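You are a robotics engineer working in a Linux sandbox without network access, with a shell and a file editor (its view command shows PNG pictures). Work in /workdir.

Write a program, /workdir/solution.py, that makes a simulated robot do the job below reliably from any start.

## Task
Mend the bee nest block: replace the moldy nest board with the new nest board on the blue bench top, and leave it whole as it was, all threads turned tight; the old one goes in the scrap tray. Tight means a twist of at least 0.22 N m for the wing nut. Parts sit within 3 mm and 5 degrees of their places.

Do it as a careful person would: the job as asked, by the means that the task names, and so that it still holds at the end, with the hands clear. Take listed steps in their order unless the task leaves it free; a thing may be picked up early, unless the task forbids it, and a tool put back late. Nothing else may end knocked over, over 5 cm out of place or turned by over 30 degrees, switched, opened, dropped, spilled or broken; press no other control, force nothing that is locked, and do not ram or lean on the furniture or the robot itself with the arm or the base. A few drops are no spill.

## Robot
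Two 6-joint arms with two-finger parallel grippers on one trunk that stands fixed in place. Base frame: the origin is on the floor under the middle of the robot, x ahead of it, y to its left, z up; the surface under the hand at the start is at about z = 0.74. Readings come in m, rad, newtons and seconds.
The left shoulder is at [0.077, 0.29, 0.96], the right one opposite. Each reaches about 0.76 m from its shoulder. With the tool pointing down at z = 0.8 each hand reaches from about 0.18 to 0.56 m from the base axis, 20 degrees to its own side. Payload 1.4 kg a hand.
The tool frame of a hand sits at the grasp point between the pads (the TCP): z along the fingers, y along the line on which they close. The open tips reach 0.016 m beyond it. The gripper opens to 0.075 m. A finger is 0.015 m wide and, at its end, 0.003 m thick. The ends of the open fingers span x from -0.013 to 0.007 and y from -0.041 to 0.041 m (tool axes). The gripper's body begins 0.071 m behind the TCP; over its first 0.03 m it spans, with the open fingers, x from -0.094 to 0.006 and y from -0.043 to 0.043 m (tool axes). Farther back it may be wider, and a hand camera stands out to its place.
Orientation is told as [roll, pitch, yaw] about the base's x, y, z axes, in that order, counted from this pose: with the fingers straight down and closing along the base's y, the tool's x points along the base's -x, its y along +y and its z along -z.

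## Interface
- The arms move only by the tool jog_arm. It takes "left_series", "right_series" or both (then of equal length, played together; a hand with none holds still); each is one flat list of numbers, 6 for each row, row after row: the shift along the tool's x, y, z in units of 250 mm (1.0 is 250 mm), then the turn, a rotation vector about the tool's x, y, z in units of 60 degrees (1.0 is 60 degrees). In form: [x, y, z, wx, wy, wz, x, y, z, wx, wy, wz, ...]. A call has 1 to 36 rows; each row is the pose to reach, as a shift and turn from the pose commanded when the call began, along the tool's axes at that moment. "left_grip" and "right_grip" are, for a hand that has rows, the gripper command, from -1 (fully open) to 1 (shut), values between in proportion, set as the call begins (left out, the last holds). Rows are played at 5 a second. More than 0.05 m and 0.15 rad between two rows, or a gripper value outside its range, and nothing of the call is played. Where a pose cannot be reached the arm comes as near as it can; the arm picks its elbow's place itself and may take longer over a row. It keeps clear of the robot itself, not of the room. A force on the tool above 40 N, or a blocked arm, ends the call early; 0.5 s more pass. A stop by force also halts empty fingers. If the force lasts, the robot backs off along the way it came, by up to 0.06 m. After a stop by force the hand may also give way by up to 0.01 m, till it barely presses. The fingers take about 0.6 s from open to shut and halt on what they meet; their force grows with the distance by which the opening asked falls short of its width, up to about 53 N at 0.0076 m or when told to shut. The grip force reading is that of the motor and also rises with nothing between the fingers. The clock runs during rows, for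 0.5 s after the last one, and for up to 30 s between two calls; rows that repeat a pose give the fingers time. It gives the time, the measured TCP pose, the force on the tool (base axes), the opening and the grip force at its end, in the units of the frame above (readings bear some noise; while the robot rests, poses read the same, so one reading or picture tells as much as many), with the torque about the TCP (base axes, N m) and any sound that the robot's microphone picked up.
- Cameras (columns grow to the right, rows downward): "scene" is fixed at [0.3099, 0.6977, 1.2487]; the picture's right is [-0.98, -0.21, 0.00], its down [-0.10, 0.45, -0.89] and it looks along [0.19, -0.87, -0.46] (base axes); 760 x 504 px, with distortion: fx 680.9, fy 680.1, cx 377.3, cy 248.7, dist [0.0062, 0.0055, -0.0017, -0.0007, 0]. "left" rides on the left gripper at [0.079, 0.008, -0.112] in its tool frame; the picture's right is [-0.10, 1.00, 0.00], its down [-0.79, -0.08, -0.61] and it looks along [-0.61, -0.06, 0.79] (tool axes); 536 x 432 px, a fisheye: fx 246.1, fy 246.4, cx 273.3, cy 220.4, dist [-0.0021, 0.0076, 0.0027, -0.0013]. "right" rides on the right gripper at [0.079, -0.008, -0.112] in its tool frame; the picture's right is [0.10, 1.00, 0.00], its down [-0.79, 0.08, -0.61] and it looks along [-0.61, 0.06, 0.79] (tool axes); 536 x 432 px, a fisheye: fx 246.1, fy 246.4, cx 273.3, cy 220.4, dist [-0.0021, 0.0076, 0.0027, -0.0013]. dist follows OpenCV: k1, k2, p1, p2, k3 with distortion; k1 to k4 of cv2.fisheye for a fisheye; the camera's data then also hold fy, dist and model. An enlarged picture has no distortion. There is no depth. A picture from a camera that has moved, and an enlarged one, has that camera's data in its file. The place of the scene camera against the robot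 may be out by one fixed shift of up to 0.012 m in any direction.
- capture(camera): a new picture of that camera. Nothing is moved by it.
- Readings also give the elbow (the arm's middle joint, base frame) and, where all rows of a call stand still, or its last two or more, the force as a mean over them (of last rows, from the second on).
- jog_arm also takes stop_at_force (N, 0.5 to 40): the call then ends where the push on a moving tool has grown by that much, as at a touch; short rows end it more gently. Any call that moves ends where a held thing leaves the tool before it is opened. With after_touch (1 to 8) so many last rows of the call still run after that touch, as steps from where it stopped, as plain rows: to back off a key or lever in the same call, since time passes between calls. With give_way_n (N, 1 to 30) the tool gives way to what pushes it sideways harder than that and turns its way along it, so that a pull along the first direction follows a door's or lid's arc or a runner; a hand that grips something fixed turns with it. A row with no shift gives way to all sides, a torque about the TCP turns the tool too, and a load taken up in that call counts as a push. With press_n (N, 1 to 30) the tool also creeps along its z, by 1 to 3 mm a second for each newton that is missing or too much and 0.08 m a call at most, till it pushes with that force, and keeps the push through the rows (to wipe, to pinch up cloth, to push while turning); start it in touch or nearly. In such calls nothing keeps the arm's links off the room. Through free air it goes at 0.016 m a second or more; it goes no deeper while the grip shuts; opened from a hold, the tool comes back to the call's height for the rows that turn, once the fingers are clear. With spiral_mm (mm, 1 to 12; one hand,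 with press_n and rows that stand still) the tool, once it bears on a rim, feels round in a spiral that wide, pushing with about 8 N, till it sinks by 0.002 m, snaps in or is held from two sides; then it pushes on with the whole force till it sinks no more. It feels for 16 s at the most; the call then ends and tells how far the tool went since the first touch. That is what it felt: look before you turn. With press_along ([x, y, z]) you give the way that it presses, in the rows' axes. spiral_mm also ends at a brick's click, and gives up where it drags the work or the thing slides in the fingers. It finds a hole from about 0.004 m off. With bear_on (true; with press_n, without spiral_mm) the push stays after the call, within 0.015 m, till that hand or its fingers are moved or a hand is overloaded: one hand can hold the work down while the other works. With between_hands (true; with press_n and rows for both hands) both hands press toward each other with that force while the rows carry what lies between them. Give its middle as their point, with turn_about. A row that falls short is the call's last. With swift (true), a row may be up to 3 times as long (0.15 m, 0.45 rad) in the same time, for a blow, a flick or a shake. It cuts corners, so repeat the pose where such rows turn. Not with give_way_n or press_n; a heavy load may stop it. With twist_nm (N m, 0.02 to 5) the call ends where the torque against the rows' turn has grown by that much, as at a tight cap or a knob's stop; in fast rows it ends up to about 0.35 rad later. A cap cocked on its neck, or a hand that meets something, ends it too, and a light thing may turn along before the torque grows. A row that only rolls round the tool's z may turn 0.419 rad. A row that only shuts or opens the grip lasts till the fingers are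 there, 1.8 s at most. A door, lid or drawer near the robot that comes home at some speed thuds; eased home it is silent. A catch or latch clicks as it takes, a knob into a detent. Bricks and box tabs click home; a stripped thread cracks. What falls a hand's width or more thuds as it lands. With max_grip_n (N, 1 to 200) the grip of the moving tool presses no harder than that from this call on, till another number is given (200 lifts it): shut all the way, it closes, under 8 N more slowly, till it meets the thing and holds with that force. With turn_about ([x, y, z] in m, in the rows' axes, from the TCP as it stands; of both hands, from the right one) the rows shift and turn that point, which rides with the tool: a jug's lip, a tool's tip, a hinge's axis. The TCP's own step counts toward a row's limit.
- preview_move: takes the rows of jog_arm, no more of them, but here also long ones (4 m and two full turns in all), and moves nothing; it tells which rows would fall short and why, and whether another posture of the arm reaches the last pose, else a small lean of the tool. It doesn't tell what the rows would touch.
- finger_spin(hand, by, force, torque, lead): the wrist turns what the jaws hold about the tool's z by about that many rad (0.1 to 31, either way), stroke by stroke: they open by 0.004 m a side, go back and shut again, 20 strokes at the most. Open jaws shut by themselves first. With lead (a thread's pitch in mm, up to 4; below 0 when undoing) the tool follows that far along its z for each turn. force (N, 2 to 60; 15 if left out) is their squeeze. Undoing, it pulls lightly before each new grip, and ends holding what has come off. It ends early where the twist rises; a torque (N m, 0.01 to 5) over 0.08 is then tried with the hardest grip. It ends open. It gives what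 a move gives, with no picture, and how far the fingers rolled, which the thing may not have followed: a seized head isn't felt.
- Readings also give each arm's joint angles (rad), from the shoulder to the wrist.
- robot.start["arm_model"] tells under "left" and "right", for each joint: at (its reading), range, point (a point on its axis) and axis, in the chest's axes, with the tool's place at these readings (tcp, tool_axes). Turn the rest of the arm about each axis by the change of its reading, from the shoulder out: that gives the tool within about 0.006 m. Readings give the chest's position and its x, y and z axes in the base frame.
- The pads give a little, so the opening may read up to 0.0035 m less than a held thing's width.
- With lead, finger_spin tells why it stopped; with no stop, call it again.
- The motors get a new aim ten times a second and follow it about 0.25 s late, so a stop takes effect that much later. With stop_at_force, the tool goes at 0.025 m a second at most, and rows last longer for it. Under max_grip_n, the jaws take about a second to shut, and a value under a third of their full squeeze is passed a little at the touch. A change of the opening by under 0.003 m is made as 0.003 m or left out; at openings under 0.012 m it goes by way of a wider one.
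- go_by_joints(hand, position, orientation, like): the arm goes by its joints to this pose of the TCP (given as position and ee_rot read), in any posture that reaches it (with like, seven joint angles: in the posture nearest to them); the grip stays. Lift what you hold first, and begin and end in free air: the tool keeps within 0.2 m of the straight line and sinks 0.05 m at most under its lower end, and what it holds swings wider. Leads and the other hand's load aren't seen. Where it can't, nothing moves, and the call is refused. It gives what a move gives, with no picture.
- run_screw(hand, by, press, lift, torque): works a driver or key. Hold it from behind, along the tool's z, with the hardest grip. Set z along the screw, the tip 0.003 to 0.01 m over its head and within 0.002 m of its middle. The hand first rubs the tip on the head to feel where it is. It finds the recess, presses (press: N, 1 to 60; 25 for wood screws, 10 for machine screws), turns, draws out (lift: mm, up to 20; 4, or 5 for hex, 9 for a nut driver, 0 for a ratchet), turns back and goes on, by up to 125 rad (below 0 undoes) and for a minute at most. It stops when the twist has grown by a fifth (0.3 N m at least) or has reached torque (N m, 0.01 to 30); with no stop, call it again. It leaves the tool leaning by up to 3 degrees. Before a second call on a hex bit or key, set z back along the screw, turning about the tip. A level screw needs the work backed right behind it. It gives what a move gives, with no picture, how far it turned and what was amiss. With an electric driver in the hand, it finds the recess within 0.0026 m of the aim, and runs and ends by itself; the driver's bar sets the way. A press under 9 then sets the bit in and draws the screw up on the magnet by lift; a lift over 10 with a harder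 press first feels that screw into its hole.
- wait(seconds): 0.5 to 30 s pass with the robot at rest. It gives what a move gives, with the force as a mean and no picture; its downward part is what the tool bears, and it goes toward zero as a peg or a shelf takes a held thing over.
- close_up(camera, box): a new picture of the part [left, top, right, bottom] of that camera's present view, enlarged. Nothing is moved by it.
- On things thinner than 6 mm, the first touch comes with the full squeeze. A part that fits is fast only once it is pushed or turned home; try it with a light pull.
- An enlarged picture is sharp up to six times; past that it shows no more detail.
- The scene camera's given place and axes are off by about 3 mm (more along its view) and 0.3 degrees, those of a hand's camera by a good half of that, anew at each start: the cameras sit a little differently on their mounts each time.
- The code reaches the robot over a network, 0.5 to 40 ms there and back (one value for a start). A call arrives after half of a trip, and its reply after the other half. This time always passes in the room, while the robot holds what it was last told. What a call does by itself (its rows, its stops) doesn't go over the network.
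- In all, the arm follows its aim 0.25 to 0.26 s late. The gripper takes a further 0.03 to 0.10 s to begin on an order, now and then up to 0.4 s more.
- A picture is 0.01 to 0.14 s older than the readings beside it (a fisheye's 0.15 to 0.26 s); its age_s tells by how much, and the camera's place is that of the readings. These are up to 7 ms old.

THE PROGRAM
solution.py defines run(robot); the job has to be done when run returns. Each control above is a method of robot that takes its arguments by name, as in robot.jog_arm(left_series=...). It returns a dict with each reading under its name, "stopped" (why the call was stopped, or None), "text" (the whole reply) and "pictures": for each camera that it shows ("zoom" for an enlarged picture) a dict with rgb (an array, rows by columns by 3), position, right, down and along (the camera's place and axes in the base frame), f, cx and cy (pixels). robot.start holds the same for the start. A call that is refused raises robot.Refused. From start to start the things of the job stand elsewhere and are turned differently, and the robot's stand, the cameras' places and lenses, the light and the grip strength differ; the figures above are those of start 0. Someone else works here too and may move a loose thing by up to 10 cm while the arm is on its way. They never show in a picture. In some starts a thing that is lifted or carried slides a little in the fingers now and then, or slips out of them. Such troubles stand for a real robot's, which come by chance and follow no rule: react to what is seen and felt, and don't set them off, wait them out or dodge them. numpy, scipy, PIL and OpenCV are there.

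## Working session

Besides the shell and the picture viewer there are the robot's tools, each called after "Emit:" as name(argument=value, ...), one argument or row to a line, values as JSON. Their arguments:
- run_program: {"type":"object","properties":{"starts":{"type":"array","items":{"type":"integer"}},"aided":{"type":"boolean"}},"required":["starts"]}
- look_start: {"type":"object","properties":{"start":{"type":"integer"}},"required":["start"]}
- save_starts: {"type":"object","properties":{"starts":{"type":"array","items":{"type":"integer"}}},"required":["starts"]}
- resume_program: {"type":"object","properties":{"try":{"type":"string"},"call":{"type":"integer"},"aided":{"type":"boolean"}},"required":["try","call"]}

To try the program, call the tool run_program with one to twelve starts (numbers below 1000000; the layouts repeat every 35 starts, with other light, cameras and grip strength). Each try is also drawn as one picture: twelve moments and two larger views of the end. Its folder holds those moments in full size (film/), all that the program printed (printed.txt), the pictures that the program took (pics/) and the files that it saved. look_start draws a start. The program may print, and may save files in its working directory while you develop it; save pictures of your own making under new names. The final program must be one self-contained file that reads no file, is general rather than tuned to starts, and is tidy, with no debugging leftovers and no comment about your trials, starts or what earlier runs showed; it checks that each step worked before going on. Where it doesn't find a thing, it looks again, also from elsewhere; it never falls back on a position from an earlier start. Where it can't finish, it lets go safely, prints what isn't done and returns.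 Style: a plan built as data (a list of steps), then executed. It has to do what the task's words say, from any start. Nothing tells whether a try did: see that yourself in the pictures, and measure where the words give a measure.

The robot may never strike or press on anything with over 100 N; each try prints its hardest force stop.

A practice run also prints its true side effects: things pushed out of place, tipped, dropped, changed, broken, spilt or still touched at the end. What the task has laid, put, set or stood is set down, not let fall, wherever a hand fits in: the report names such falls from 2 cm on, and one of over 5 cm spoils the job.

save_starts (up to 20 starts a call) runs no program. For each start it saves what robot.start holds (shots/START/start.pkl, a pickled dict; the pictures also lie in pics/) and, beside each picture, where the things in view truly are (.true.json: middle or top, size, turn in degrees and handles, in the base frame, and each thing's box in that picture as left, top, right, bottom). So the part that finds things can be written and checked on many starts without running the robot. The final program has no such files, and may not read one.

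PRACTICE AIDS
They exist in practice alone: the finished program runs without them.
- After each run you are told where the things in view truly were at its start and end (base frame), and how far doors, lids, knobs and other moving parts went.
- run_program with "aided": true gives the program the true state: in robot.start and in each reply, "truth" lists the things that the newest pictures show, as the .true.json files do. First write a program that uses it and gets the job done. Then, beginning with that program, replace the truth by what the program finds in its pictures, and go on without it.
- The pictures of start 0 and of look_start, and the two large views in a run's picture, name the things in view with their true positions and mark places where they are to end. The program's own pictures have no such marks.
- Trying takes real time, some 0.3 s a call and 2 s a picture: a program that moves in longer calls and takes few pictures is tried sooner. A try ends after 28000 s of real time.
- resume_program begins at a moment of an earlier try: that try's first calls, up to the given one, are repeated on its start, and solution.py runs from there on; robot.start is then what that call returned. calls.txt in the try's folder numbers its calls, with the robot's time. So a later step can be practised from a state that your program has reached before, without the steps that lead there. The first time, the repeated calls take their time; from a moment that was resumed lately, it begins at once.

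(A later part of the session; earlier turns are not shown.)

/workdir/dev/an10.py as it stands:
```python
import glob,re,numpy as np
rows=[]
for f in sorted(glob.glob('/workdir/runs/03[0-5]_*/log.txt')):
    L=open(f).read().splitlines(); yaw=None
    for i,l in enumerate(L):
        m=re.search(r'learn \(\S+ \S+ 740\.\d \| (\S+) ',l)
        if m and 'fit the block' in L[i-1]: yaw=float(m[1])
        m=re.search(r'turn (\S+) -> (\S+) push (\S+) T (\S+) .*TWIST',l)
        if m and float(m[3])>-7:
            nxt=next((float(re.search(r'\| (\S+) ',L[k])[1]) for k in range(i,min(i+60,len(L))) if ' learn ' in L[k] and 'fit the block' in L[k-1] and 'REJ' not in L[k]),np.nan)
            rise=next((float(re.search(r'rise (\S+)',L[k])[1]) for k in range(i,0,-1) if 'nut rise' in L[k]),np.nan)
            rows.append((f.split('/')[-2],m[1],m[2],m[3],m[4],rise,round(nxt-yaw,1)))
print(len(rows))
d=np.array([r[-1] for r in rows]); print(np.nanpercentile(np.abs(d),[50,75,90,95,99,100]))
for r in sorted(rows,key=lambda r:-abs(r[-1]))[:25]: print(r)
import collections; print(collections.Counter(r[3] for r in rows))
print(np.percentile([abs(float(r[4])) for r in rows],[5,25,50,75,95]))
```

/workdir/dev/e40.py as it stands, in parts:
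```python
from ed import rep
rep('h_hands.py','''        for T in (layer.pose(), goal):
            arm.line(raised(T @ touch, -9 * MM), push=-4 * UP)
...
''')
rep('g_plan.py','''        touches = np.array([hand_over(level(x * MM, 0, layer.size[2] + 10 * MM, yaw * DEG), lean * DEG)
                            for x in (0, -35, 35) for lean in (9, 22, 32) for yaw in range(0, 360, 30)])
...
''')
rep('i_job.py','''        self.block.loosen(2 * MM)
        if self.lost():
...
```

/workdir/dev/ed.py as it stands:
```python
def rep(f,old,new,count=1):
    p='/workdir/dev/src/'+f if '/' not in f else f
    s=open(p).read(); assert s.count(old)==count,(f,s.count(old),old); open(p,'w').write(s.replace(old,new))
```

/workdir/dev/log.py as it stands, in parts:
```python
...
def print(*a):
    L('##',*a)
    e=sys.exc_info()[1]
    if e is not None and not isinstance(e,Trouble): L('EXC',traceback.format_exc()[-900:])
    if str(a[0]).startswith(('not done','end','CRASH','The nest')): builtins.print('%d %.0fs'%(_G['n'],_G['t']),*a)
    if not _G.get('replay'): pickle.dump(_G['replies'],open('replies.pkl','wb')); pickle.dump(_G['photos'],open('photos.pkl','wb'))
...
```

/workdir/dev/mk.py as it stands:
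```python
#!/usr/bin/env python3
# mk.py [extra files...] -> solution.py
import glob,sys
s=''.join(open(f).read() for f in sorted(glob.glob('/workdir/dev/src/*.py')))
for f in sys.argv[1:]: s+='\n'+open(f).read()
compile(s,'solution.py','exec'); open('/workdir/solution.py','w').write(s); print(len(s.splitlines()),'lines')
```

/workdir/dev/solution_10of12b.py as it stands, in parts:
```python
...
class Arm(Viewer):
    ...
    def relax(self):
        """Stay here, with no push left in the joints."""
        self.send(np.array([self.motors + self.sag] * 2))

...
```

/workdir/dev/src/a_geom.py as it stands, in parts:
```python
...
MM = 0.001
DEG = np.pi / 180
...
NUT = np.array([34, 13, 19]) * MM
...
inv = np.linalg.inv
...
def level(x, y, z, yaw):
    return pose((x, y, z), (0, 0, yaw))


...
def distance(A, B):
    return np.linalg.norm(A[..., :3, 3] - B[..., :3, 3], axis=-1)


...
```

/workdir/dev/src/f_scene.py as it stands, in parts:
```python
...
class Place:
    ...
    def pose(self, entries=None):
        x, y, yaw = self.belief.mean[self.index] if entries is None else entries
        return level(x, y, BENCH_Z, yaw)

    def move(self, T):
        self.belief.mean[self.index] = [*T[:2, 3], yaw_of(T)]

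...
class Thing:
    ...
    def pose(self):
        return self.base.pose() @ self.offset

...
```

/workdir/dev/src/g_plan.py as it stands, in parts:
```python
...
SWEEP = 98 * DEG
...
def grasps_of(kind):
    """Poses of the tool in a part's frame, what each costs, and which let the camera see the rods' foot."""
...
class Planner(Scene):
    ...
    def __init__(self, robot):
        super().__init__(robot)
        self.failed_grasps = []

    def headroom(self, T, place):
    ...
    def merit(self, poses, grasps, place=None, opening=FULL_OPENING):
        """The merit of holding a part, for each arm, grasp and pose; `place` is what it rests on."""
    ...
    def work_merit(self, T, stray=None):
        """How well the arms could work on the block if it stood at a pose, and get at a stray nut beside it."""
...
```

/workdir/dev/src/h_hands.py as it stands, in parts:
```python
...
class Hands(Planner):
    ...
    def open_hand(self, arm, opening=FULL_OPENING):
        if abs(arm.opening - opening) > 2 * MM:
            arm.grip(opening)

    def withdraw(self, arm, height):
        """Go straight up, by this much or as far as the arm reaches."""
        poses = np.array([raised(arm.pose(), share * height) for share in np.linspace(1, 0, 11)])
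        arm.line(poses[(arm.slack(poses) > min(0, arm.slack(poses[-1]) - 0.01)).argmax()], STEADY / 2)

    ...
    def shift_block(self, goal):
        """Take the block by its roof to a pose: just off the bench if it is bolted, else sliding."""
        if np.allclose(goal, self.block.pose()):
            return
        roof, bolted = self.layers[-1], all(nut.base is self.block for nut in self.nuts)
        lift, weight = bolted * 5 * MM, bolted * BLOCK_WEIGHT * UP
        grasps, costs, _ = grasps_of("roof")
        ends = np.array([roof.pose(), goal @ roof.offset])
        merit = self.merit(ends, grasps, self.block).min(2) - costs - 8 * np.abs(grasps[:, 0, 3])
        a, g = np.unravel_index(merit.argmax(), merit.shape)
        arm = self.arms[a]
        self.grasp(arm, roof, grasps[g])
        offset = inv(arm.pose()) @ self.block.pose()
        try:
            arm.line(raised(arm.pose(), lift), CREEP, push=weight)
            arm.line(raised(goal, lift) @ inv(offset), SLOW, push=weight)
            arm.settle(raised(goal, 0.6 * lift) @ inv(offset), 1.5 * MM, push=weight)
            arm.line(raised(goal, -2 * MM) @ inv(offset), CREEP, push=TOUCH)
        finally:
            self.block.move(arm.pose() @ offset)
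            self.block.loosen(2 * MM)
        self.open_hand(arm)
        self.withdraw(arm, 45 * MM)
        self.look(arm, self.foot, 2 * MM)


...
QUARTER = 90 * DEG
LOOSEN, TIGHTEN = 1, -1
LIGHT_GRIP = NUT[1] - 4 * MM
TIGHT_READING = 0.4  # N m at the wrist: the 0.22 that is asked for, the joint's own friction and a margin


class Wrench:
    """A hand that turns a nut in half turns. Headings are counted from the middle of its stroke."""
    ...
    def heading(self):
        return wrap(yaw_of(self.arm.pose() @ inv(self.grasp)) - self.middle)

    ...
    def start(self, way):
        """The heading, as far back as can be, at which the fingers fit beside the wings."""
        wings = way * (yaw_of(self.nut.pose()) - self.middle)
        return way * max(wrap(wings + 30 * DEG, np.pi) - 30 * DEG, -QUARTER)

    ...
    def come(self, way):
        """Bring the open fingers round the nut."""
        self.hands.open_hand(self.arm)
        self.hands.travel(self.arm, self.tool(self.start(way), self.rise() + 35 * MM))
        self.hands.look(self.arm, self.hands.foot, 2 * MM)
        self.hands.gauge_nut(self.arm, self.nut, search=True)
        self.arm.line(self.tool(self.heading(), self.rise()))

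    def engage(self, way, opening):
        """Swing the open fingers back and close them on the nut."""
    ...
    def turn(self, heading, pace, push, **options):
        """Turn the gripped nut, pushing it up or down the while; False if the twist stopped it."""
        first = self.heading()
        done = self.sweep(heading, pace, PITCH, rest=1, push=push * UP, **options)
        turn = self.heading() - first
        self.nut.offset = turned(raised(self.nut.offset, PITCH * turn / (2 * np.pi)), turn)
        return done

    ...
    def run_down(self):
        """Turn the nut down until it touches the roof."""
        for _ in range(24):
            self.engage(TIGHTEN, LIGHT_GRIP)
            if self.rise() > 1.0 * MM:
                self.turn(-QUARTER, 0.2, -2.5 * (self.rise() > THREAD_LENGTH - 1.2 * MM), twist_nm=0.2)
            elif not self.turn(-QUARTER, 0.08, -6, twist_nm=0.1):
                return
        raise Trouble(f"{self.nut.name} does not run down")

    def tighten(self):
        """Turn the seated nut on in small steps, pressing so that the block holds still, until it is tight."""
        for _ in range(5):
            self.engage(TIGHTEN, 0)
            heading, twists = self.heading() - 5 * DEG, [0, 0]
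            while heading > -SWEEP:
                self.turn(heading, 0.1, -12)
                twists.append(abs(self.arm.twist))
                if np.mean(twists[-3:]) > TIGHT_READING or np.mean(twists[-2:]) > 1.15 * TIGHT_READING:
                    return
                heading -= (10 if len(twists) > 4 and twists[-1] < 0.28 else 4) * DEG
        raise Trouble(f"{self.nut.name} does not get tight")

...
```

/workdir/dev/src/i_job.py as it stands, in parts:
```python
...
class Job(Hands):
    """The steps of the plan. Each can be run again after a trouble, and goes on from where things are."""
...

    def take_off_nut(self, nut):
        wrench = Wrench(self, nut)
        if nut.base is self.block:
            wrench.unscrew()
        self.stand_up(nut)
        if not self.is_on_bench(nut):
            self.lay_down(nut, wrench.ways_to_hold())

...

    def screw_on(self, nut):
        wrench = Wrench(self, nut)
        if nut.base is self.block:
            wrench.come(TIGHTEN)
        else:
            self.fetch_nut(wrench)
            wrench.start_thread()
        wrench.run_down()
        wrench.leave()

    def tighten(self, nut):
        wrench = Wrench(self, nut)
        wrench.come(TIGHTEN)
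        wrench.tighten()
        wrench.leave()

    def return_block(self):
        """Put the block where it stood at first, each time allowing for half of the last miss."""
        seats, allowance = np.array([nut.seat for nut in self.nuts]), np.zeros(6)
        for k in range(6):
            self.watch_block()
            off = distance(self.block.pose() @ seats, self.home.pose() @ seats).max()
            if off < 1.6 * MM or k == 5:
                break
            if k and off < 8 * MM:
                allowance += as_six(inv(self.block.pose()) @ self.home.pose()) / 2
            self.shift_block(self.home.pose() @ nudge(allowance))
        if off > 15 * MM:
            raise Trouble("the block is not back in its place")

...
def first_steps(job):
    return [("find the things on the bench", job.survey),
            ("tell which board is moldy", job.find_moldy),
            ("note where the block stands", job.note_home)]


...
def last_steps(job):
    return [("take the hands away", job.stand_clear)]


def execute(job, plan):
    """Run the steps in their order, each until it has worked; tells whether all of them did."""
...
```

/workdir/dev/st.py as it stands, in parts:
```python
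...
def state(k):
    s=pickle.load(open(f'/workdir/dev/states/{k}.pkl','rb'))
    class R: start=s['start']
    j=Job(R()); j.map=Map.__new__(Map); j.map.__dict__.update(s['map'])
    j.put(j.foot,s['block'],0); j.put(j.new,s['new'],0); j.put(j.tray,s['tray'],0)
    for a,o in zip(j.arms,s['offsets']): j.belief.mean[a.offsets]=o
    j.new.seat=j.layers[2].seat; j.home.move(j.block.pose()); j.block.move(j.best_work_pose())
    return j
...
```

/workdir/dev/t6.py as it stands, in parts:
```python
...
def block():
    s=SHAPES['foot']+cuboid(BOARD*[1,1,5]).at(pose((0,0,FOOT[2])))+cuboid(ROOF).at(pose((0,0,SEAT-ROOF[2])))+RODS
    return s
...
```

```bash
cd /workdir/dev; ls ../runs/*/log.txt | wc -l; ls ../runs/*/log.txt | cut -d/ -f3 | cut -d_ -f1 | uniq -c | tr '\n' ' '; sed -i "s#03\[0-5\]_#0[23]*_#" an10.py; python3 an10.py; grep -n "turn \|nut rise" ../runs/032_start197/log.txt | tail -90 | cut -c1-130
```

```text
128
      4 015      12 016      12 017       6 018       6 019       6 020       6 021       6 022      12 023       8 027       6 029       8 030       2 032       6 033       6 034       6 037       3 038       3 039       6 040       4 041 864: 666 1142.2   nut rise 1.55 yaw 132 
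866: 668 1148.1   turn 90 -> -90 push -0.0 T 0.05 w 11.8 err [-0.  -0.4 -0.6  1.1  0.2 -0. ] 
871: 671 1153.0   nut rise 1.04 yaw -48 
874: 674 1160.5   turn 90 -> -89 push -0.0 T 0.05 w 11.8 err [-0.  -0.2  0.3  2.3  0.7 -0. ] 
879: 677 1165.4   nut rise 0.83 yaw 134 
882: 681 1180.6   turn 90 -> -90 push -6 T 0.06 w 11.8 err [ 0.9 -1.7 -0.  -5.  -0.4 -0. ] 
887: 684 1186.0   nut rise 0.28 yaw -44 
889: 687 1201.2   turn 90 -> -90 push -6 T 0.06 w 11.8 err [ 0.8 -1.3 -0.9 -2.8 -5.8  0. ] 
894: 690 1206.1   nut rise -0.05 yaw 136 
897: 692 1216.5   turn 90 -> 8 push -6 T -0.06 w 11.8 err [ 0.8  0.6  0.1  2.8 -2.2  0. ] TWIST
902: 696 1220.0   nut rise 0.29 yaw 56 
911: 700 1224.7   nut rise 0.90 yaw 97 
916: 702 1227.7   nut rise 0.33 yaw 97 
919: 705 1231.9   turn 61 -> 56 push -12 T 0.12 w 11.8 err [-1.2  0.1 -0.9 -0.6  4.5 -0. ] 
920: 706 1233.2   turn 56 -> 53 push -12 T 0.10 w 11.8 err [-1.   0.3 -0.9 -1.6  5.6 -0. ] 
921: 707 1234.6   turn 53 -> 49 push -12 T 0.09 w 11.8 err [-1.1  0.3 -1.2 -1.4  4.3 -0. ] 
922: 708 1236.1   turn 49 -> 39 push -12 T 0.10 w 11.8 err [-1.   0.4 -1.1 -2.1  6.9 -0. ] 
923: 709 1237.7   turn 39 -> 29 push -12 T 0.13 w 11.5 err [-1.2  0.5 -1.6 -5.2  7.2 -0. ] 
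924: 710 1239.3   turn 29 -> 19 push -12 T 0.12 w 11.5 err [-1.   0.3 -1.8 -2.9  9.7 -0. ] 
925: 711 1240.8   turn 19 -> 9 push -12 T 0.13 w 11.5 err [-1.   0.3 -1.9 -5.   5.7 -0. ] 
926: 712 1242.4   turn 9 -> -1 push -12 T 0.20 w 11.5 err [-0.7  0.1 -1.3 -2.3  2.   0. ] 
927: 713 1243.9   turn -1 -> -11 push -12 T 0.16 w 11.5 err [-0.9 -0.1 -1.8 -3.   3.2  0. ] 
928: 714 1245.5   turn -11 -> -21 push -12 T 0.20 w 11.5 err [-0.9 -0.3 -2.2 -5.1  0.2  0. ] 
929: 715 1247.0   turn -21 -> -30 push -12 T 0.18 w 11.5 err [-0.2 -0.  -1.5 -5.3  1.4  0. ] 
930: 716 1248.8   turn -30 -> -41 push -12 T 0.22 w 11.5 err [-0.3 -0.3 -1.9 -6.2  0.5  0. ] 
931: 717 1250.5   turn -41 -> -50 push -12 T 0.25 w 11.5 err [-0.7 -0.6 -2.5 -5.6  0.5 -0. ] 
932: 718 1252.3   turn -50 -> -60 push -12 T 0.28 w 11.5 err [-0.1 -0.9 -2.2 -8.7 -0.4 -0. ] 
933: 719 1253.8   turn -60 -> -64 push -12 T 0.28 w 11.5 err [-0.2 -1.1 -2.4 -7.3 -0.7 -0. ] 
934: 720 1255.4   turn -64 -> -68 push -12 T 0.27 w 11.5 err [-0.3 -1.1 -2.5 -6.9 -0.7 -0. ] 
935: 721 1257.1   turn -68 -> -78 push -12 T 0.34 w 11.5 err [ -0.1  -1.5  -2.6 -10.8  -0.7  -0. ] 
936: 722 1258.7   turn -78 -> -82 push -12 T 0.33 w 11.5 err [ -0.1  -1.7  -2.8 -10.   -1.3  -0. ] 
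937: 723 1260.2   turn -82 -> -86 push -12 T 0.29 w 11.5 err [-0.2 -1.7 -2.8 -7.6 -3.4 -0. ] 
938: 724 1261.8   turn -86 -> -90 push -12 T 0.36 w 11.5 err [-0.4 -1.4 -2.4 -9.3  0.2 -0. ] 
939: 725 1263.3   turn -90 -> -94 push -12 T 0.31 w 11.5 err [-0.3 -1.4 -2.7 -9.6 -0.7 -0. ] 
944: 728 1268.2   nut rise 0.23 yaw -38 
947: 731 1272.5   turn 86 -> 84 push -12 T 0.31 w 11.5 err [-1.1 -0.4 -1.6 -2.   5.2  0. ] 
948: 732 1274.0   turn 84 -> 80 push -12 T 0.36 w 11.5 err [-0.7 -0.1 -1.6 -1.9  5.   0. ] 
949: 733 1275.6   turn 80 -> 76 push -12 T 0.39 w 11.5 err [-0.7  0.3 -1.4 -2.2  8.5  0. ] 
950: 734 1277.1   turn 76 -> 72 push -12 T 0.37 w 11.5 err [-0.7  0.2 -1.4 -3.7  8.  -0. ] 
951: 735 1278.7   turn 72 -> 68 push -12 T 0.39 w 11.5 err [-0.5  0.3 -1.4 -2.7  7.  -0. ] 
952: 736 1280.2   turn 68 -> 64 push -12 T 0.39 w 11.5 err [-0.4  0.3 -1.6 -3.2  6.7 -0. ] 
953: 737 1281.8   turn 64 -> 60 push -12 T 0.46 w 11.5 err [-0.5  0.  -1.3 -1.1  2.8 -0. ] 
958: 740 1284.1   nut rise 0.19 yaw -64 
967: 744 1288.6   nut rise 0.36 yaw -126 
972: 746 1291.7   nut rise 0.09 yaw -126 
974: 748 1294.5   turn 25 -> 20 push -12 T 0.10 w 11.5 err [-0.4 -0.6 -0.7 -2.5 -1.2  0. ] 
975: 749 1295.9   turn 20 -> 16 push -12 T 0.13 w 11.5 err [-0.2 -0.5 -0.5 -1.   2.  -0. ] 
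976: 750 1297.2   turn 16 -> 13 push -12 T 0.10 w 11.5 err [ 0.  -0.7 -0.5 -3.1  0.   0. ] 
977: 751 1298.8   turn 13 -> 2 push -12 T 0.16 w 11.8 err [ 0.2 -0.6 -0.5 -4.6 -2.   0. ] 
978: 752 1300.3   turn 2 -> -7 push -12 T 0.12 w 11.8 err [ 0.2 -0.5 -0.5 -4.4 -1.9 -0. ] 
979: 753 1301.9   turn -7 -> -17 push -12 T 0.09 w 11.5 err [ 0.4 -0.9 -0.5 -5.  -2.1 -0. ] 
980: 754 1303.5   turn -17 -> -27 push -12 T 0.20 w 11.5 err [ 0.5 -0.6 -0.6 -6.  -3.9 -0. ] 
981: 755 1305.0   turn -27 -> -37 push -12 T 0.18 w 11.5 err [ 0.5 -0.8 -0.7 -5.8 -2.9 -0. ] 
982: 756 1306.6   turn -37 -> -47 push -12 T 0.24 w 11.5 err [ 0.6 -0.7 -0.7 -4.4 -2.7 -0. ] 
983: 757 1308.1   turn -47 -> -57 push -12 T 0.18 w 11.5 err [ 0.6 -0.7 -0.8 -4.6 -3.3 -0. ] 
984: 758 1309.7   turn -57 -> -67 push -12 T 0.27 w 11.5 err [ 0.5 -0.8 -1.  -6.5 -2.9 -0. ] 
985: 759 1311.4   turn -67 -> -77 push -12 T 0.23 w 11.5 err [ 0.6 -1.  -1.  -7.  -3.9 -0. ] 
986: 760 1313.2   turn -77 -> -86 push -12 T 0.23 w 11.5 err [ 0.5 -1.1 -0.9 -6.5 -3.2 -0. ] 
991: 763 1318.1   nut rise -0.27 yaw 143 
997: 769 1326.4   turn 90 -> 87 push -12 T 0.26 w 11.5 err [-0.8 -0.3 -0.4 -1.6  3.2  0. ] 
998: 770 1328.0   turn 87 -> 83 push -12 T 0.30 w 11.5 err [-0.8 -0.1 -0.4 -1.1  2.8  0. ] 
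999: 771 1329.5   turn 83 -> 79 push -12 T 0.31 w 11.5 err [-0.6 -0.1 -0.5 -0.6  2.6  0. ] 
1000: 772 1331.1   turn 79 -> 75 push -12 T 0.30 w 11.5 err [-0.6 -0.1 -0.4 -0.5  2.6  0. ] 
1001: 773 1332.6   turn 75 -> 71 push -12 T 0.35 w 11.5 err [-0.6 -0.1 -0.5 -0.4  2.5  0. ] 
1002: 774 1334.2   turn 71 -> 67 push -12 T 0.39 w 11.5 err [-0.7 -0.  -0.5 -0.6  3.1 -0. ] 
1003: 775 1335.7   turn 67 -> 64 push -12 T 0.37 w 11.5 err [-0.6 -0.1 -0.7 -0.1  1.9 -0. ] 
1004: 776 1337.3   turn 64 -> 60 push -12 T 0.38 w 11.5 err [-0.6 -0.1 -0.7 -0.1  2.  -0. ] 
1005: 777 1338.8   turn 60 -> 56 push -12 T 0.41 w 11.5 err [-0.8 -0.1 -0.6 -1.1  4.3 -0. ] 
1006: 778 1340.4   turn 56 -> 52 push -12 T 0.41 w 11.5 err [-0.7 -0.2 -0.6 -1.2  2.  -0. ] 
1007: 779 1341.9   turn 52 -> 48 push -12 T 0.44 w 11.5 err [-0.6 -0.2 -0.7 -1.1  2.1 -0. ] 
1012: 782 1344.2   nut rise -0.14 yaw 99 
1021: 786 1348.8   nut rise 0.72 yaw -65 
1026: 788 1351.7   nut rise 0.50 yaw -66 
1028: 790 1354.6   turn 78 -> 74 push -12 T 0.11 w 11.5 err [-1.   0.2 -0.9 -3.9  9.2 -0. ] 
1029: 791 1355.9   turn 74 -> 70 push -12 T 0.10 w 11.5 err [-1.1  0.2 -0.8 -1.   5.5  0. ] 
1030: 792 1357.3   turn 70 -> 66 push -12 T 0.08 w 11.5 err [-1.1  0.5 -1.1 -3.   7.9 -0. ] 
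1031: 793 1358.8   turn 66 -> 58 push -12 T 0.34 w 11.5 err [-0.6  0.3 -1.3 -7.2  7.6 -0. ] 
1032: 794 1360.4   turn 58 -> 54 push -12 T 0.38 w 11.5 err [-0.2 -0.5 -1.2 -6.6  3.  -0. ] 
1033: 795 1361.9   turn 54 -> 50 push -12 T 0.41 w 11.5 err [-0.3 -0.5 -1.1 -8.   5.  -0. ] 
1034: 796 1363.5   turn 50 -> 46 push -12 T 0.45 w 11.5 err [ 0.2  0.  -1.3 -5.9  2.2 -0. ] 
1039: 799 1365.8   nut rise 0.17 yaw -78 
1048: 803 1370.3   nut rise -0.03 yaw 98 
1053: 805 1373.3   nut rise -0.01 yaw 97 
1055: 807 1376.1   turn 67 -> 63 push -12 T 0.10 w 11.8 err [-1.   0.5 -1.8  3.2  1.5  0. ] 
1056: 808 1377.5   turn 63 -> 59 push -12 T 0.10 w 11.5 err [-0.7  0.7 -1.6  3.8  1.5  0. ] 
1057: 809 1378.8   turn 59 -> 55 push -12 T 0.15 w 11.5 err [-0.4  0.3 -1.5  2.8  5.3  0. ] 
1058: 810 1380.4   turn 55 -> 47 push -12 T 0.39 w 11.5 err [-0.5  0.5 -1.5  0.8  3.3  0. ] 
1059: 811 1381.9   turn 47 -> 43 push -12 T 0.44 w 11.5 err [-0.3  0.2 -1.4 -0.1  2.7 -0. ] 
1060: 812 1383.5   turn 43 -> 39 push -12 T 0.43 w 11.5 err [-0.3 -0.  -1.4 -1.8  2.4 -0. ] 
1065: 815 1385.8   nut rise 0.05 yaw 90 Traceback (most recent call last):
  File "/workdir/dev/an10.py", line 12, in <module>
    rows.append((f.split('/')[-2],m[1],m[2],m[3],m[4],rise,round(nxt-yaw,1)))
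                                                                 ~~~^~~~
TypeError: unsupported operand type(s) for -: 'float' and 'NoneType'
```

```bash
cd /workdir/dev; sed -i 's/; yaw=None/; yaw=np.nan/; s/740\\.\\d/7\\d\\d\\.\\d/' an10.py; python3 an10.py; grep -m3 -A1 "fit the block" ../runs/023_*/log.txt | head -8 | cut -c1-200
```

```text
28
[0.1   0.125 0.17  0.185 0.197 0.2  ]
('023_start50', '90', '2', '-6', '0.08', 0.21, nan)
('023_start50', '90', '59', '-6', '-0.04', 0.52, nan)
('023_start53', '90', '84', '-6', '-0.02', 0.28, nan)
('023_start53', '90', '75', '-6', '-0.05', 0.18, nan)
('023_start55', '90', '21', '-6', '-0.02', 0.35, nan)
('023_start55', '90', '3', '-6', '0.01', 0.29, nan)
('023_start57', '90', '54', '-6', '-0.08', -0.02, nan)
('023_start57', '90', '7', '-6', '-0.06', 0.24, nan)
('023_start59', '90', '-4', '-6', '-0.02', -0.35, nan)
('023_start59', '90', '-21', '-6', '-0.04', 0.16, nan)
('023_start62', '90', '-20', '-6', '0.00', -0.42, nan)
('023_start62', '90', '-1', '-6', '0.03', -0.09, nan)
('023_start63', '90', '6', '-6', '-0.02', 0.16, nan)
('023_start63', '90', '-4', '-6', '0.04', 0.71, nan)
('023_start64', '90', '49', '-6', '-0.05', 0.19, nan)
('023_start64', '90', '39', '-6', '-0.07', 0.02, nan)
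('023_start66', '90', '54', '-6', '-0.04', -0.56, nan)
('023_start66', '90', '10', '-6', '-0.04', -0.01, nan)
('023_start67', '90', '-3', '-6', '-0.03', 0.45, nan)
('023_start67', '90', '-2', '-6', '-0.01', 0.58, nan)
('023_start87', '90', '-2', '-6', '-0.01', 0.29, nan)
('023_start87', '90', '-8', '-6', '-0.01', 0.48, nan)
('023_start89', '90', '39', '-6', '-0.01', 0.42, nan)
('023_start89', '90', '15', '-6', '0.01', -0.01, nan)
('032_start187', '90', '28', '-6', '0.01', 0.2, 0.2)
Counter({'-6': 28})
[0.0035 0.01   0.025  0.0425 0.0765]
../runs/023_start50/log.txt:   7    6.7    fit the block l q 0.81 n 370 d [  8.2  -2.    6.5 -27.6 -30.9  -8.4] sd [0.1 0.2 0.2 1.9 1.8 2.2] 
../runs/023_start50/log.txt-   7    6.7    learn s 2 (449.2 -22.5 740.0 | 59.6 t0.0) TRUE d[ 5.8  7.5 -0.5] yaw 0 tilt 0 
--
../runs/023_start50/log.txt:  12   12.2    fit the block l q 0.70 n 497 d [  -8.4    6.    -2.3    5.1    0.2 -270.1] sd [0.2 0.4 0.3 3.  1.7 3. ] 
../runs/023_start50/log.txt-  12   12.2    learn s 6 (445.5 -20.0 740.0 | 59.9 t0.0)  
--
../runs/023_start50/log.txt:  17   18.9    fit the block r q 0.80 n 497 d [   9.6   -8.2  -19.6   45.1   61.9 -221. ] sd [0.2 0.1 0.3 1.2 1.4 0.9] 
../runs/023_start50/log.txt-  17   18.9    learn s 9 (459.8 -4.7 740.0 | 62.4 t0.0) TRUE d[ -4.8 -10.3  -0.5] yaw -2 tilt 0 
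```

```bash
cd /workdir/dev; cat > e44.py <<'E'
from ed import rep
rep('g_plan.py','''        self.failed_grasps = []
''','''        self.failed_grasps, self.meant_pose = [], None
''')
rep('h_hands.py','''else sliding."""
        if np.allclose(goal, self.block.pose()):
''','''else sliding."""
        self.meant_pose = goal
        if np.allclose(goal, self.block.pose()):
''')
rep('h_hands.py','''LIGHT_GRIP = NUT[1] - 4 * MM
''','''LIGHT_GRIP = NUT[1] - 4 * MM
HOLD_DOWN = -12  # N on a seated nut, so that the block does not turn along
''')
rep('h_hands.py','''self.turn(-QUARTER, 0.08, -6, twist_nm=0.1)''','''self.turn(-QUARTER, 0.08, HOLD_DOWN, twist_nm=0.1)''')
rep('h_hands.py','''self.turn(heading, 0.1, -12)''','''self.turn(heading, 0.1, HOLD_DOWN)''')
rep('h_hands.py','''in small steps, pressing so that the block holds still, until it is tight."""''','''in small steps until it is tight."""''')
rep('i_job.py','''    def take_off_nut(self, nut):
        wrench = Wrench(self, nut)
''','''    def block_off_by(self, T):
        """How far the rods are from where they would be with the block at a pose."""
        seats = np.array([nut.seat for nut in self.nuts])
        return distance(self.block.pose() @ seats, T @ seats).max()

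    def wrench_for(self, nut):
        """A wrench for a nut. If the block has turned along with it and out of reach, that is put right first."""
        strayed = nut.base is self.block and self.block_off_by(self.meant_pose) > 10 * MM
        if strayed and self.work_merit(self.block.pose()) < 0.2:
            self.shift_block(self.meant_pose)
        return Wrench(self, nut)

    def take_off_nut(self, nut):
        wrench = self.wrench_for(nut)
''')
rep('i_job.py','''    def screw_on(self, nut):
        wrench = Wrench(self, nut)
''','''    def screw_on(self, nut):
        wrench = self.wrench_for(nut)
''')
rep('i_job.py','''    def tighten(self, nut):
        wrench = Wrench(self, nut)
''','''    def tighten(self, nut):
        wrench = self.wrench_for(nut)
''')
rep('i_job.py','''        seats, allowance = np.array([nut.seat for nut in self.nuts]), np.zeros(6)
''','''        allowance = np.zeros(6)
''')
rep('i_job.py','''            off = distance(self.block.pose() @ seats, self.home.pose() @ seats).max()
''','''            off = self.block_off_by(self.home.pose())
''')
E
python3 e44.py; diff -r src src_bak10 | head -80; cat lib.py | head -30
cat > t44.py <<'E'
from st import *
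for k in range(35):
    j=state(k); W=j.block.pose(); out=[]
    for nut in j.nuts:
        for a in (-20,-40,-70,30):
            T=W@nut.seat@level(0,0,0,a*DEG)@inv(nut.seat); j.block.move(T)
            m=j.work_merit(j.block.pose())
            roof=j.layers[-1]; grasps,costs,_=grasps_of('roof'); ends=np.array([roof.pose(),W@roof.offset])
            s=(j.merit(ends,grasps,j.block).min(2)).max()
            out.append('%5.2f/%5.2f%s'%(m,s,'!' if m<.2 and s<0 else ' '))
    j.block.move(W); print(k,'%.2f'%j.work_merit(W),*out)
E
python3 t44.py
```

```text
diff -r src/g_plan.py src_bak10/g_plan.py
40c40
<         self.failed_grasps, self.meant_pose = [], None
---
>         self.failed_grasps = []
diff -r src/h_hands.py src_bak10/h_hands.py
264d263
<         self.meant_pose = goal
294d292
< HOLD_DOWN = -12  # N on a seated nut, so that the block does not turn along
402c400
<             elif not self.turn(-QUARTER, 0.08, HOLD_DOWN, twist_nm=0.1):
---
>             elif not self.turn(-QUARTER, 0.08, -6, twist_nm=0.1):
407c405
<         """Turn the seated nut on in small steps until it is tight."""
---
>         """Turn the seated nut on in small steps, pressing so that the block holds still, until it is tight."""
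412c410
<                 self.turn(heading, 0.1, HOLD_DOWN)
---
>                 self.turn(heading, 0.1, -12)
diff -r src/i_job.py src_bak10/i_job.py
78,89d77
<     def block_off_by(self, T):
<         """How far the rods are from where they would be with the block at a pose."""
<         seats = np.array([nut.seat for nut in self.nuts])
<         return distance(self.block.pose() @ seats, T @ seats).max()
< 
<     def wrench_for(self, nut):
<         """A wrench for a nut. If the block has turned along with it and out of reach, that is put right first."""
<         strayed = nut.base is self.block and self.block_off_by(self.meant_pose) > 10 * MM
<         if strayed and self.work_merit(self.block.pose()) < 0.2:
<             self.shift_block(self.meant_pose)
<         return Wrench(self, nut)
< 
91c79
<         wrench = self.wrench_for(nut)
---
>         wrench = Wrench(self, nut)
157c145
<         wrench = self.wrench_for(nut)
---
>         wrench = Wrench(self, nut)
167c155
<         wrench = self.wrench_for(nut)
---
>         wrench = Wrench(self, nut)
174c162
<         allowance = np.zeros(6)
---
>         seats, allowance = np.array([nut.seat for nut in self.nuts]), np.zeros(6)
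177c165
<             off = self.block_off_by(self.home.pose())
---
>             off = distance(self.block.pose() @ seats, self.home.pose() @ seats).max()
import glob,os,pickle,json,time
_d=os.path.dirname(os.path.abspath(__file__))
for _f in sorted(glob.glob(_d+'/src/*.py')): exec(compile(open(_f).read(),_f,'exec'),globals())
np.set_printoptions(precision=2,suppress=True,linewidth=200)
R0=np.diag([-1.,1,-1])
def toolpose(r,h): return pose(r[h+'_position'],Rotation.from_euler('xyz',r[h+'_ee_rot']).as_matrix()@R0)
def tpose(t,along=90): return level(t['centre'][0],t['centre'][1],t['foot_top_z'][0],(t['yaw']+along)*DEG)
def draw(pic,shape=None,T=None,fit=None,k=2,crop=True,size=None):
    im=cv2.resize(pic.rgb.clip(0,255).astype('u1')[...,::-1],None,fx=k,fy=k,interpolation=cv2.INTER_CUBIC).copy(); U=[]
    def dots(u,cols):
        for p,c in zip(u,cols): cv2.circle(im,tuple(int(v) for v in ((p+.5)*k-.5)*16),16,c,-1,cv2.LINE_AA,4)
        U.append(u)
    if T is not None:
        try: u=Edges(pic,shape,T).pixels; dots(u,[(255,255,0)]*len(u))
        except Trouble: pass
    for f in ([] if fit is None else fit if isinstance(fit,list) else [fit]):
        if f is not None: dots(f.edges.pixels,[(0,255,0) if h>.4 else (255,0,255) for h in f.hits])
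    if crop and U:
        u=np.vstack(U)*k; c=(u.min(0)+u.max(0))/2; r=(u.max(0)-u.min(0)).max()/2+15
        im=cv2.getRectSubPix(im,(int(2*r),int(2*r)),tuple(map(float,c.round())))
    return im
def sheet(ims,cols,H=450,labels=None):
    ims=[cv2.resize(i,(int(i.shape[1]*H/i.shape[0]),H),interpolation=cv2.INTER_AREA if i.shape[0]>H else cv2.INTER_CUBIC) for i in ims]
    for i,l in zip(ims,labels or []): cv2.putText(i,str(l),(3,16),0,0.5,(0,255,255),1,cv2.LINE_AA)
    rows=[np.hstack(ims[i:i+cols]) for i in range(0,len(ims),cols)]; W=max(r.shape[1] for r in rows)
    cv2.imwrite('/workdir/dev/v.png',np.vstack([np.pad(r,((0,0),(0,W-r.shape[1]),(0,0))) for r in rows]))
def loadpic(f):
    d=json.load(open(f[:-4]+'.json')); d['rgb']=cv2.imread(f)[...,::-1].copy()
    for k in('dist',): 
        if k in d: d[k]=np.array(d[k])
0 0.62  0.62/ 1.00   0.62/ 1.00   0.62/ 1.00  -0.23/ 1.00  -1.01/ 1.00  -1.01/ 1.00  -1.01/ 1.00   1.07/ 1.00 
1 1.07  1.07/ 1.00   1.07/ 1.00  -0.53/ 1.00   1.07/ 1.00   1.07/ 1.00   0.74/ 1.00  -1.01/ 1.00   1.07/ 1.00 
2 1.07  1.07/ 1.00   1.07/ 1.00  -0.53/ 1.00   1.07/ 1.00   1.07/ 1.00   1.07/ 1.00  -1.01/ 1.00   1.07/ 1.00 
3 1.07  1.07/ 1.00  -0.53/ 1.00  -0.53/ 1.00  -0.53/ 1.00   0.90/ 1.00  -1.01/ 1.00  -1.01/ 1.00   1.07/ 1.00 
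4 1.07  1.07/ 1.00   1.07/ 1.00   1.07/ 1.00   1.07/ 1.00  -0.53/ 1.00  -0.53/ 1.00   1.07/ 1.00   1.07/ 1.00 
5 0.98  0.98/ 1.00   0.98/ 1.00  -0.53/ 1.00  -1.01/ 1.00  -1.01/ 1.00  -1.01/ 1.00  -1.01/ 1.00   0.90/ 1.00 
6 0.93  0.74/ 1.00   0.93/ 1.00   0.93/ 1.00   0.93/ 1.00  -0.53/ 1.00  -0.53/ 1.00   1.07/ 1.00   1.07/ 1.00 
7 1.07  1.07/ 1.00   1.07/ 1.00   1.07/ 1.00   1.07/ 1.00  -0.17/ 1.00  -1.01/ 1.00   0.24/ 1.00   1.07/ 1.00 
8 1.07  1.07/ 1.00   1.07/ 1.00   1.07/ 1.00   1.07/ 1.00   0.44/ 1.00  -1.01/ 1.00  -0.08/ 1.00   1.07/ 1.00 
9 1.07  1.07/ 1.00   1.07/ 1.00  -0.53/ 1.00  -1.01/ 1.00   0.04/ 1.00  -1.01/ 1.00  -1.01/ 1.00   1.07/ 1.00 
10 1.07  0.92/ 1.00   1.07/ 1.00   1.07/ 1.00   1.07/ 1.00  -0.53/ 1.00  -0.53/ 1.00   1.07/ 1.00   1.07/ 1.00 
11 1.07  1.07/ 1.00   1.07/ 1.00   1.07/ 1.00   1.07/ 1.00   0.54/ 1.00  -1.01/ 1.00  -1.01/ 1.00   1.07/ 1.00 
12 1.05  0.98/ 1.00   1.05/ 1.00   1.05/ 1.00   1.05/ 1.00  -0.53/ 1.00  -0.53/ 1.00   1.07/ 1.00   1.07/ 1.00 
13 1.07  1.07/ 1.00   1.07/ 1.00  -0.53/ 1.00   1.07/ 1.00   1.07/ 1.00   0.47/ 1.00  -1.01/ 1.00   1.07/ 1.00 
14 0.86  0.86/ 1.00   0.86/ 1.00  -0.53/ 1.00  -1.01/ 0.86  -1.01/ 1.00  -1.01/ 1.00  -1.01/ 1.00   1.07/ 1.00 
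15 1.05  1.05/ 1.00   1.05/ 1.00   1.05/ 1.00   0.06/ 1.00  -1.01/ 1.00  -1.01/ 1.00  -1.01/ 1.00   1.07/ 1.00 
16 1.07  1.07/ 1.00  -0.53/ 1.00  -0.53/ 1.00  -0.20/ 1.00   0.38/ 1.00  -1.01/ 1.00  -1.01/ 1.00  -0.53/ 1.00 
17 1.07  1.07/ 1.00   1.07/ 1.00  -0.53/ 1.00  -1.01/ 1.00   0.50/ 1.00  -1.01/ 1.00  -1.01/ 1.00   1.07/ 1.00 
18 0.95  0.99/ 1.00  -0.53/ 1.00  -0.53/ 1.00  -1.01/ 0.95  -1.01/ 1.00  -1.01/ 1.00  -1.01/ 1.00  -0.53/ 1.00 Traceback (most recent call last):
  File "/workdir/dev/t44.py", line 3, in <module>
    j=state(k); W=j.block.pose(); out=[]
  File "/workdir/dev/st.py", line 4, in state
    s=pickle.load(open(f'/workdir/dev/states/{k}.pkl','rb'))
                  ~~~~^^^^^^^^^^^^^^^^^^^^^^^^^^^^^^^^^^^^^
FileNotFoundError: [Errno 2] No such file or directory: '/workdir/dev/states/19.pkl'
```

```bash
cd /workdir/dev; cat > x12.py <<'E'
# ---- practice only: let the block turn along with a nut, then go on with the tightening
def _spin(job,nut,angle,done):
    if done: return
    w=job.wrench_for(nut); w.come(TIGHTEN); w.engage(TIGHTEN,0); done.append(1)
    h=w.heading(); kept=nut.offset
    for a in np.arange(10,angle+1,10):
        if h-a*DEG>-SWEEP: w.turn(h-a*DEG,0.1,0)
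    nut.offset=kept
    w.arm.relax(); job.open_hand(w.arm); job.withdraw(w.arm,35*MM)
_whole=_run
def _run(robot):
    if np.linalg.norm(np.array(robot.start['pictures']['scene']['position'])-[0.1602,0.8177,1.0954])<1e-3: return _whole(robot)
    job=Job(robot)
    if not execute(job,first_steps(job)): return
    a,b=job.nuts
    plan=[('near',job.bring_block_near),('spin 2',_spin,job,b,50,[]),('tighten 1',job.tighten,a),('spin 1',_spin,job,a,70,[]),
          ('tighten 2',job.tighten,b),('tighten 1',job.tighten,a),('return',job.return_block)]
    execute(job,plan); execute(job,last_steps(job))
E
python3 mk.py log.py x12.py
```

```text
2307 lines
```

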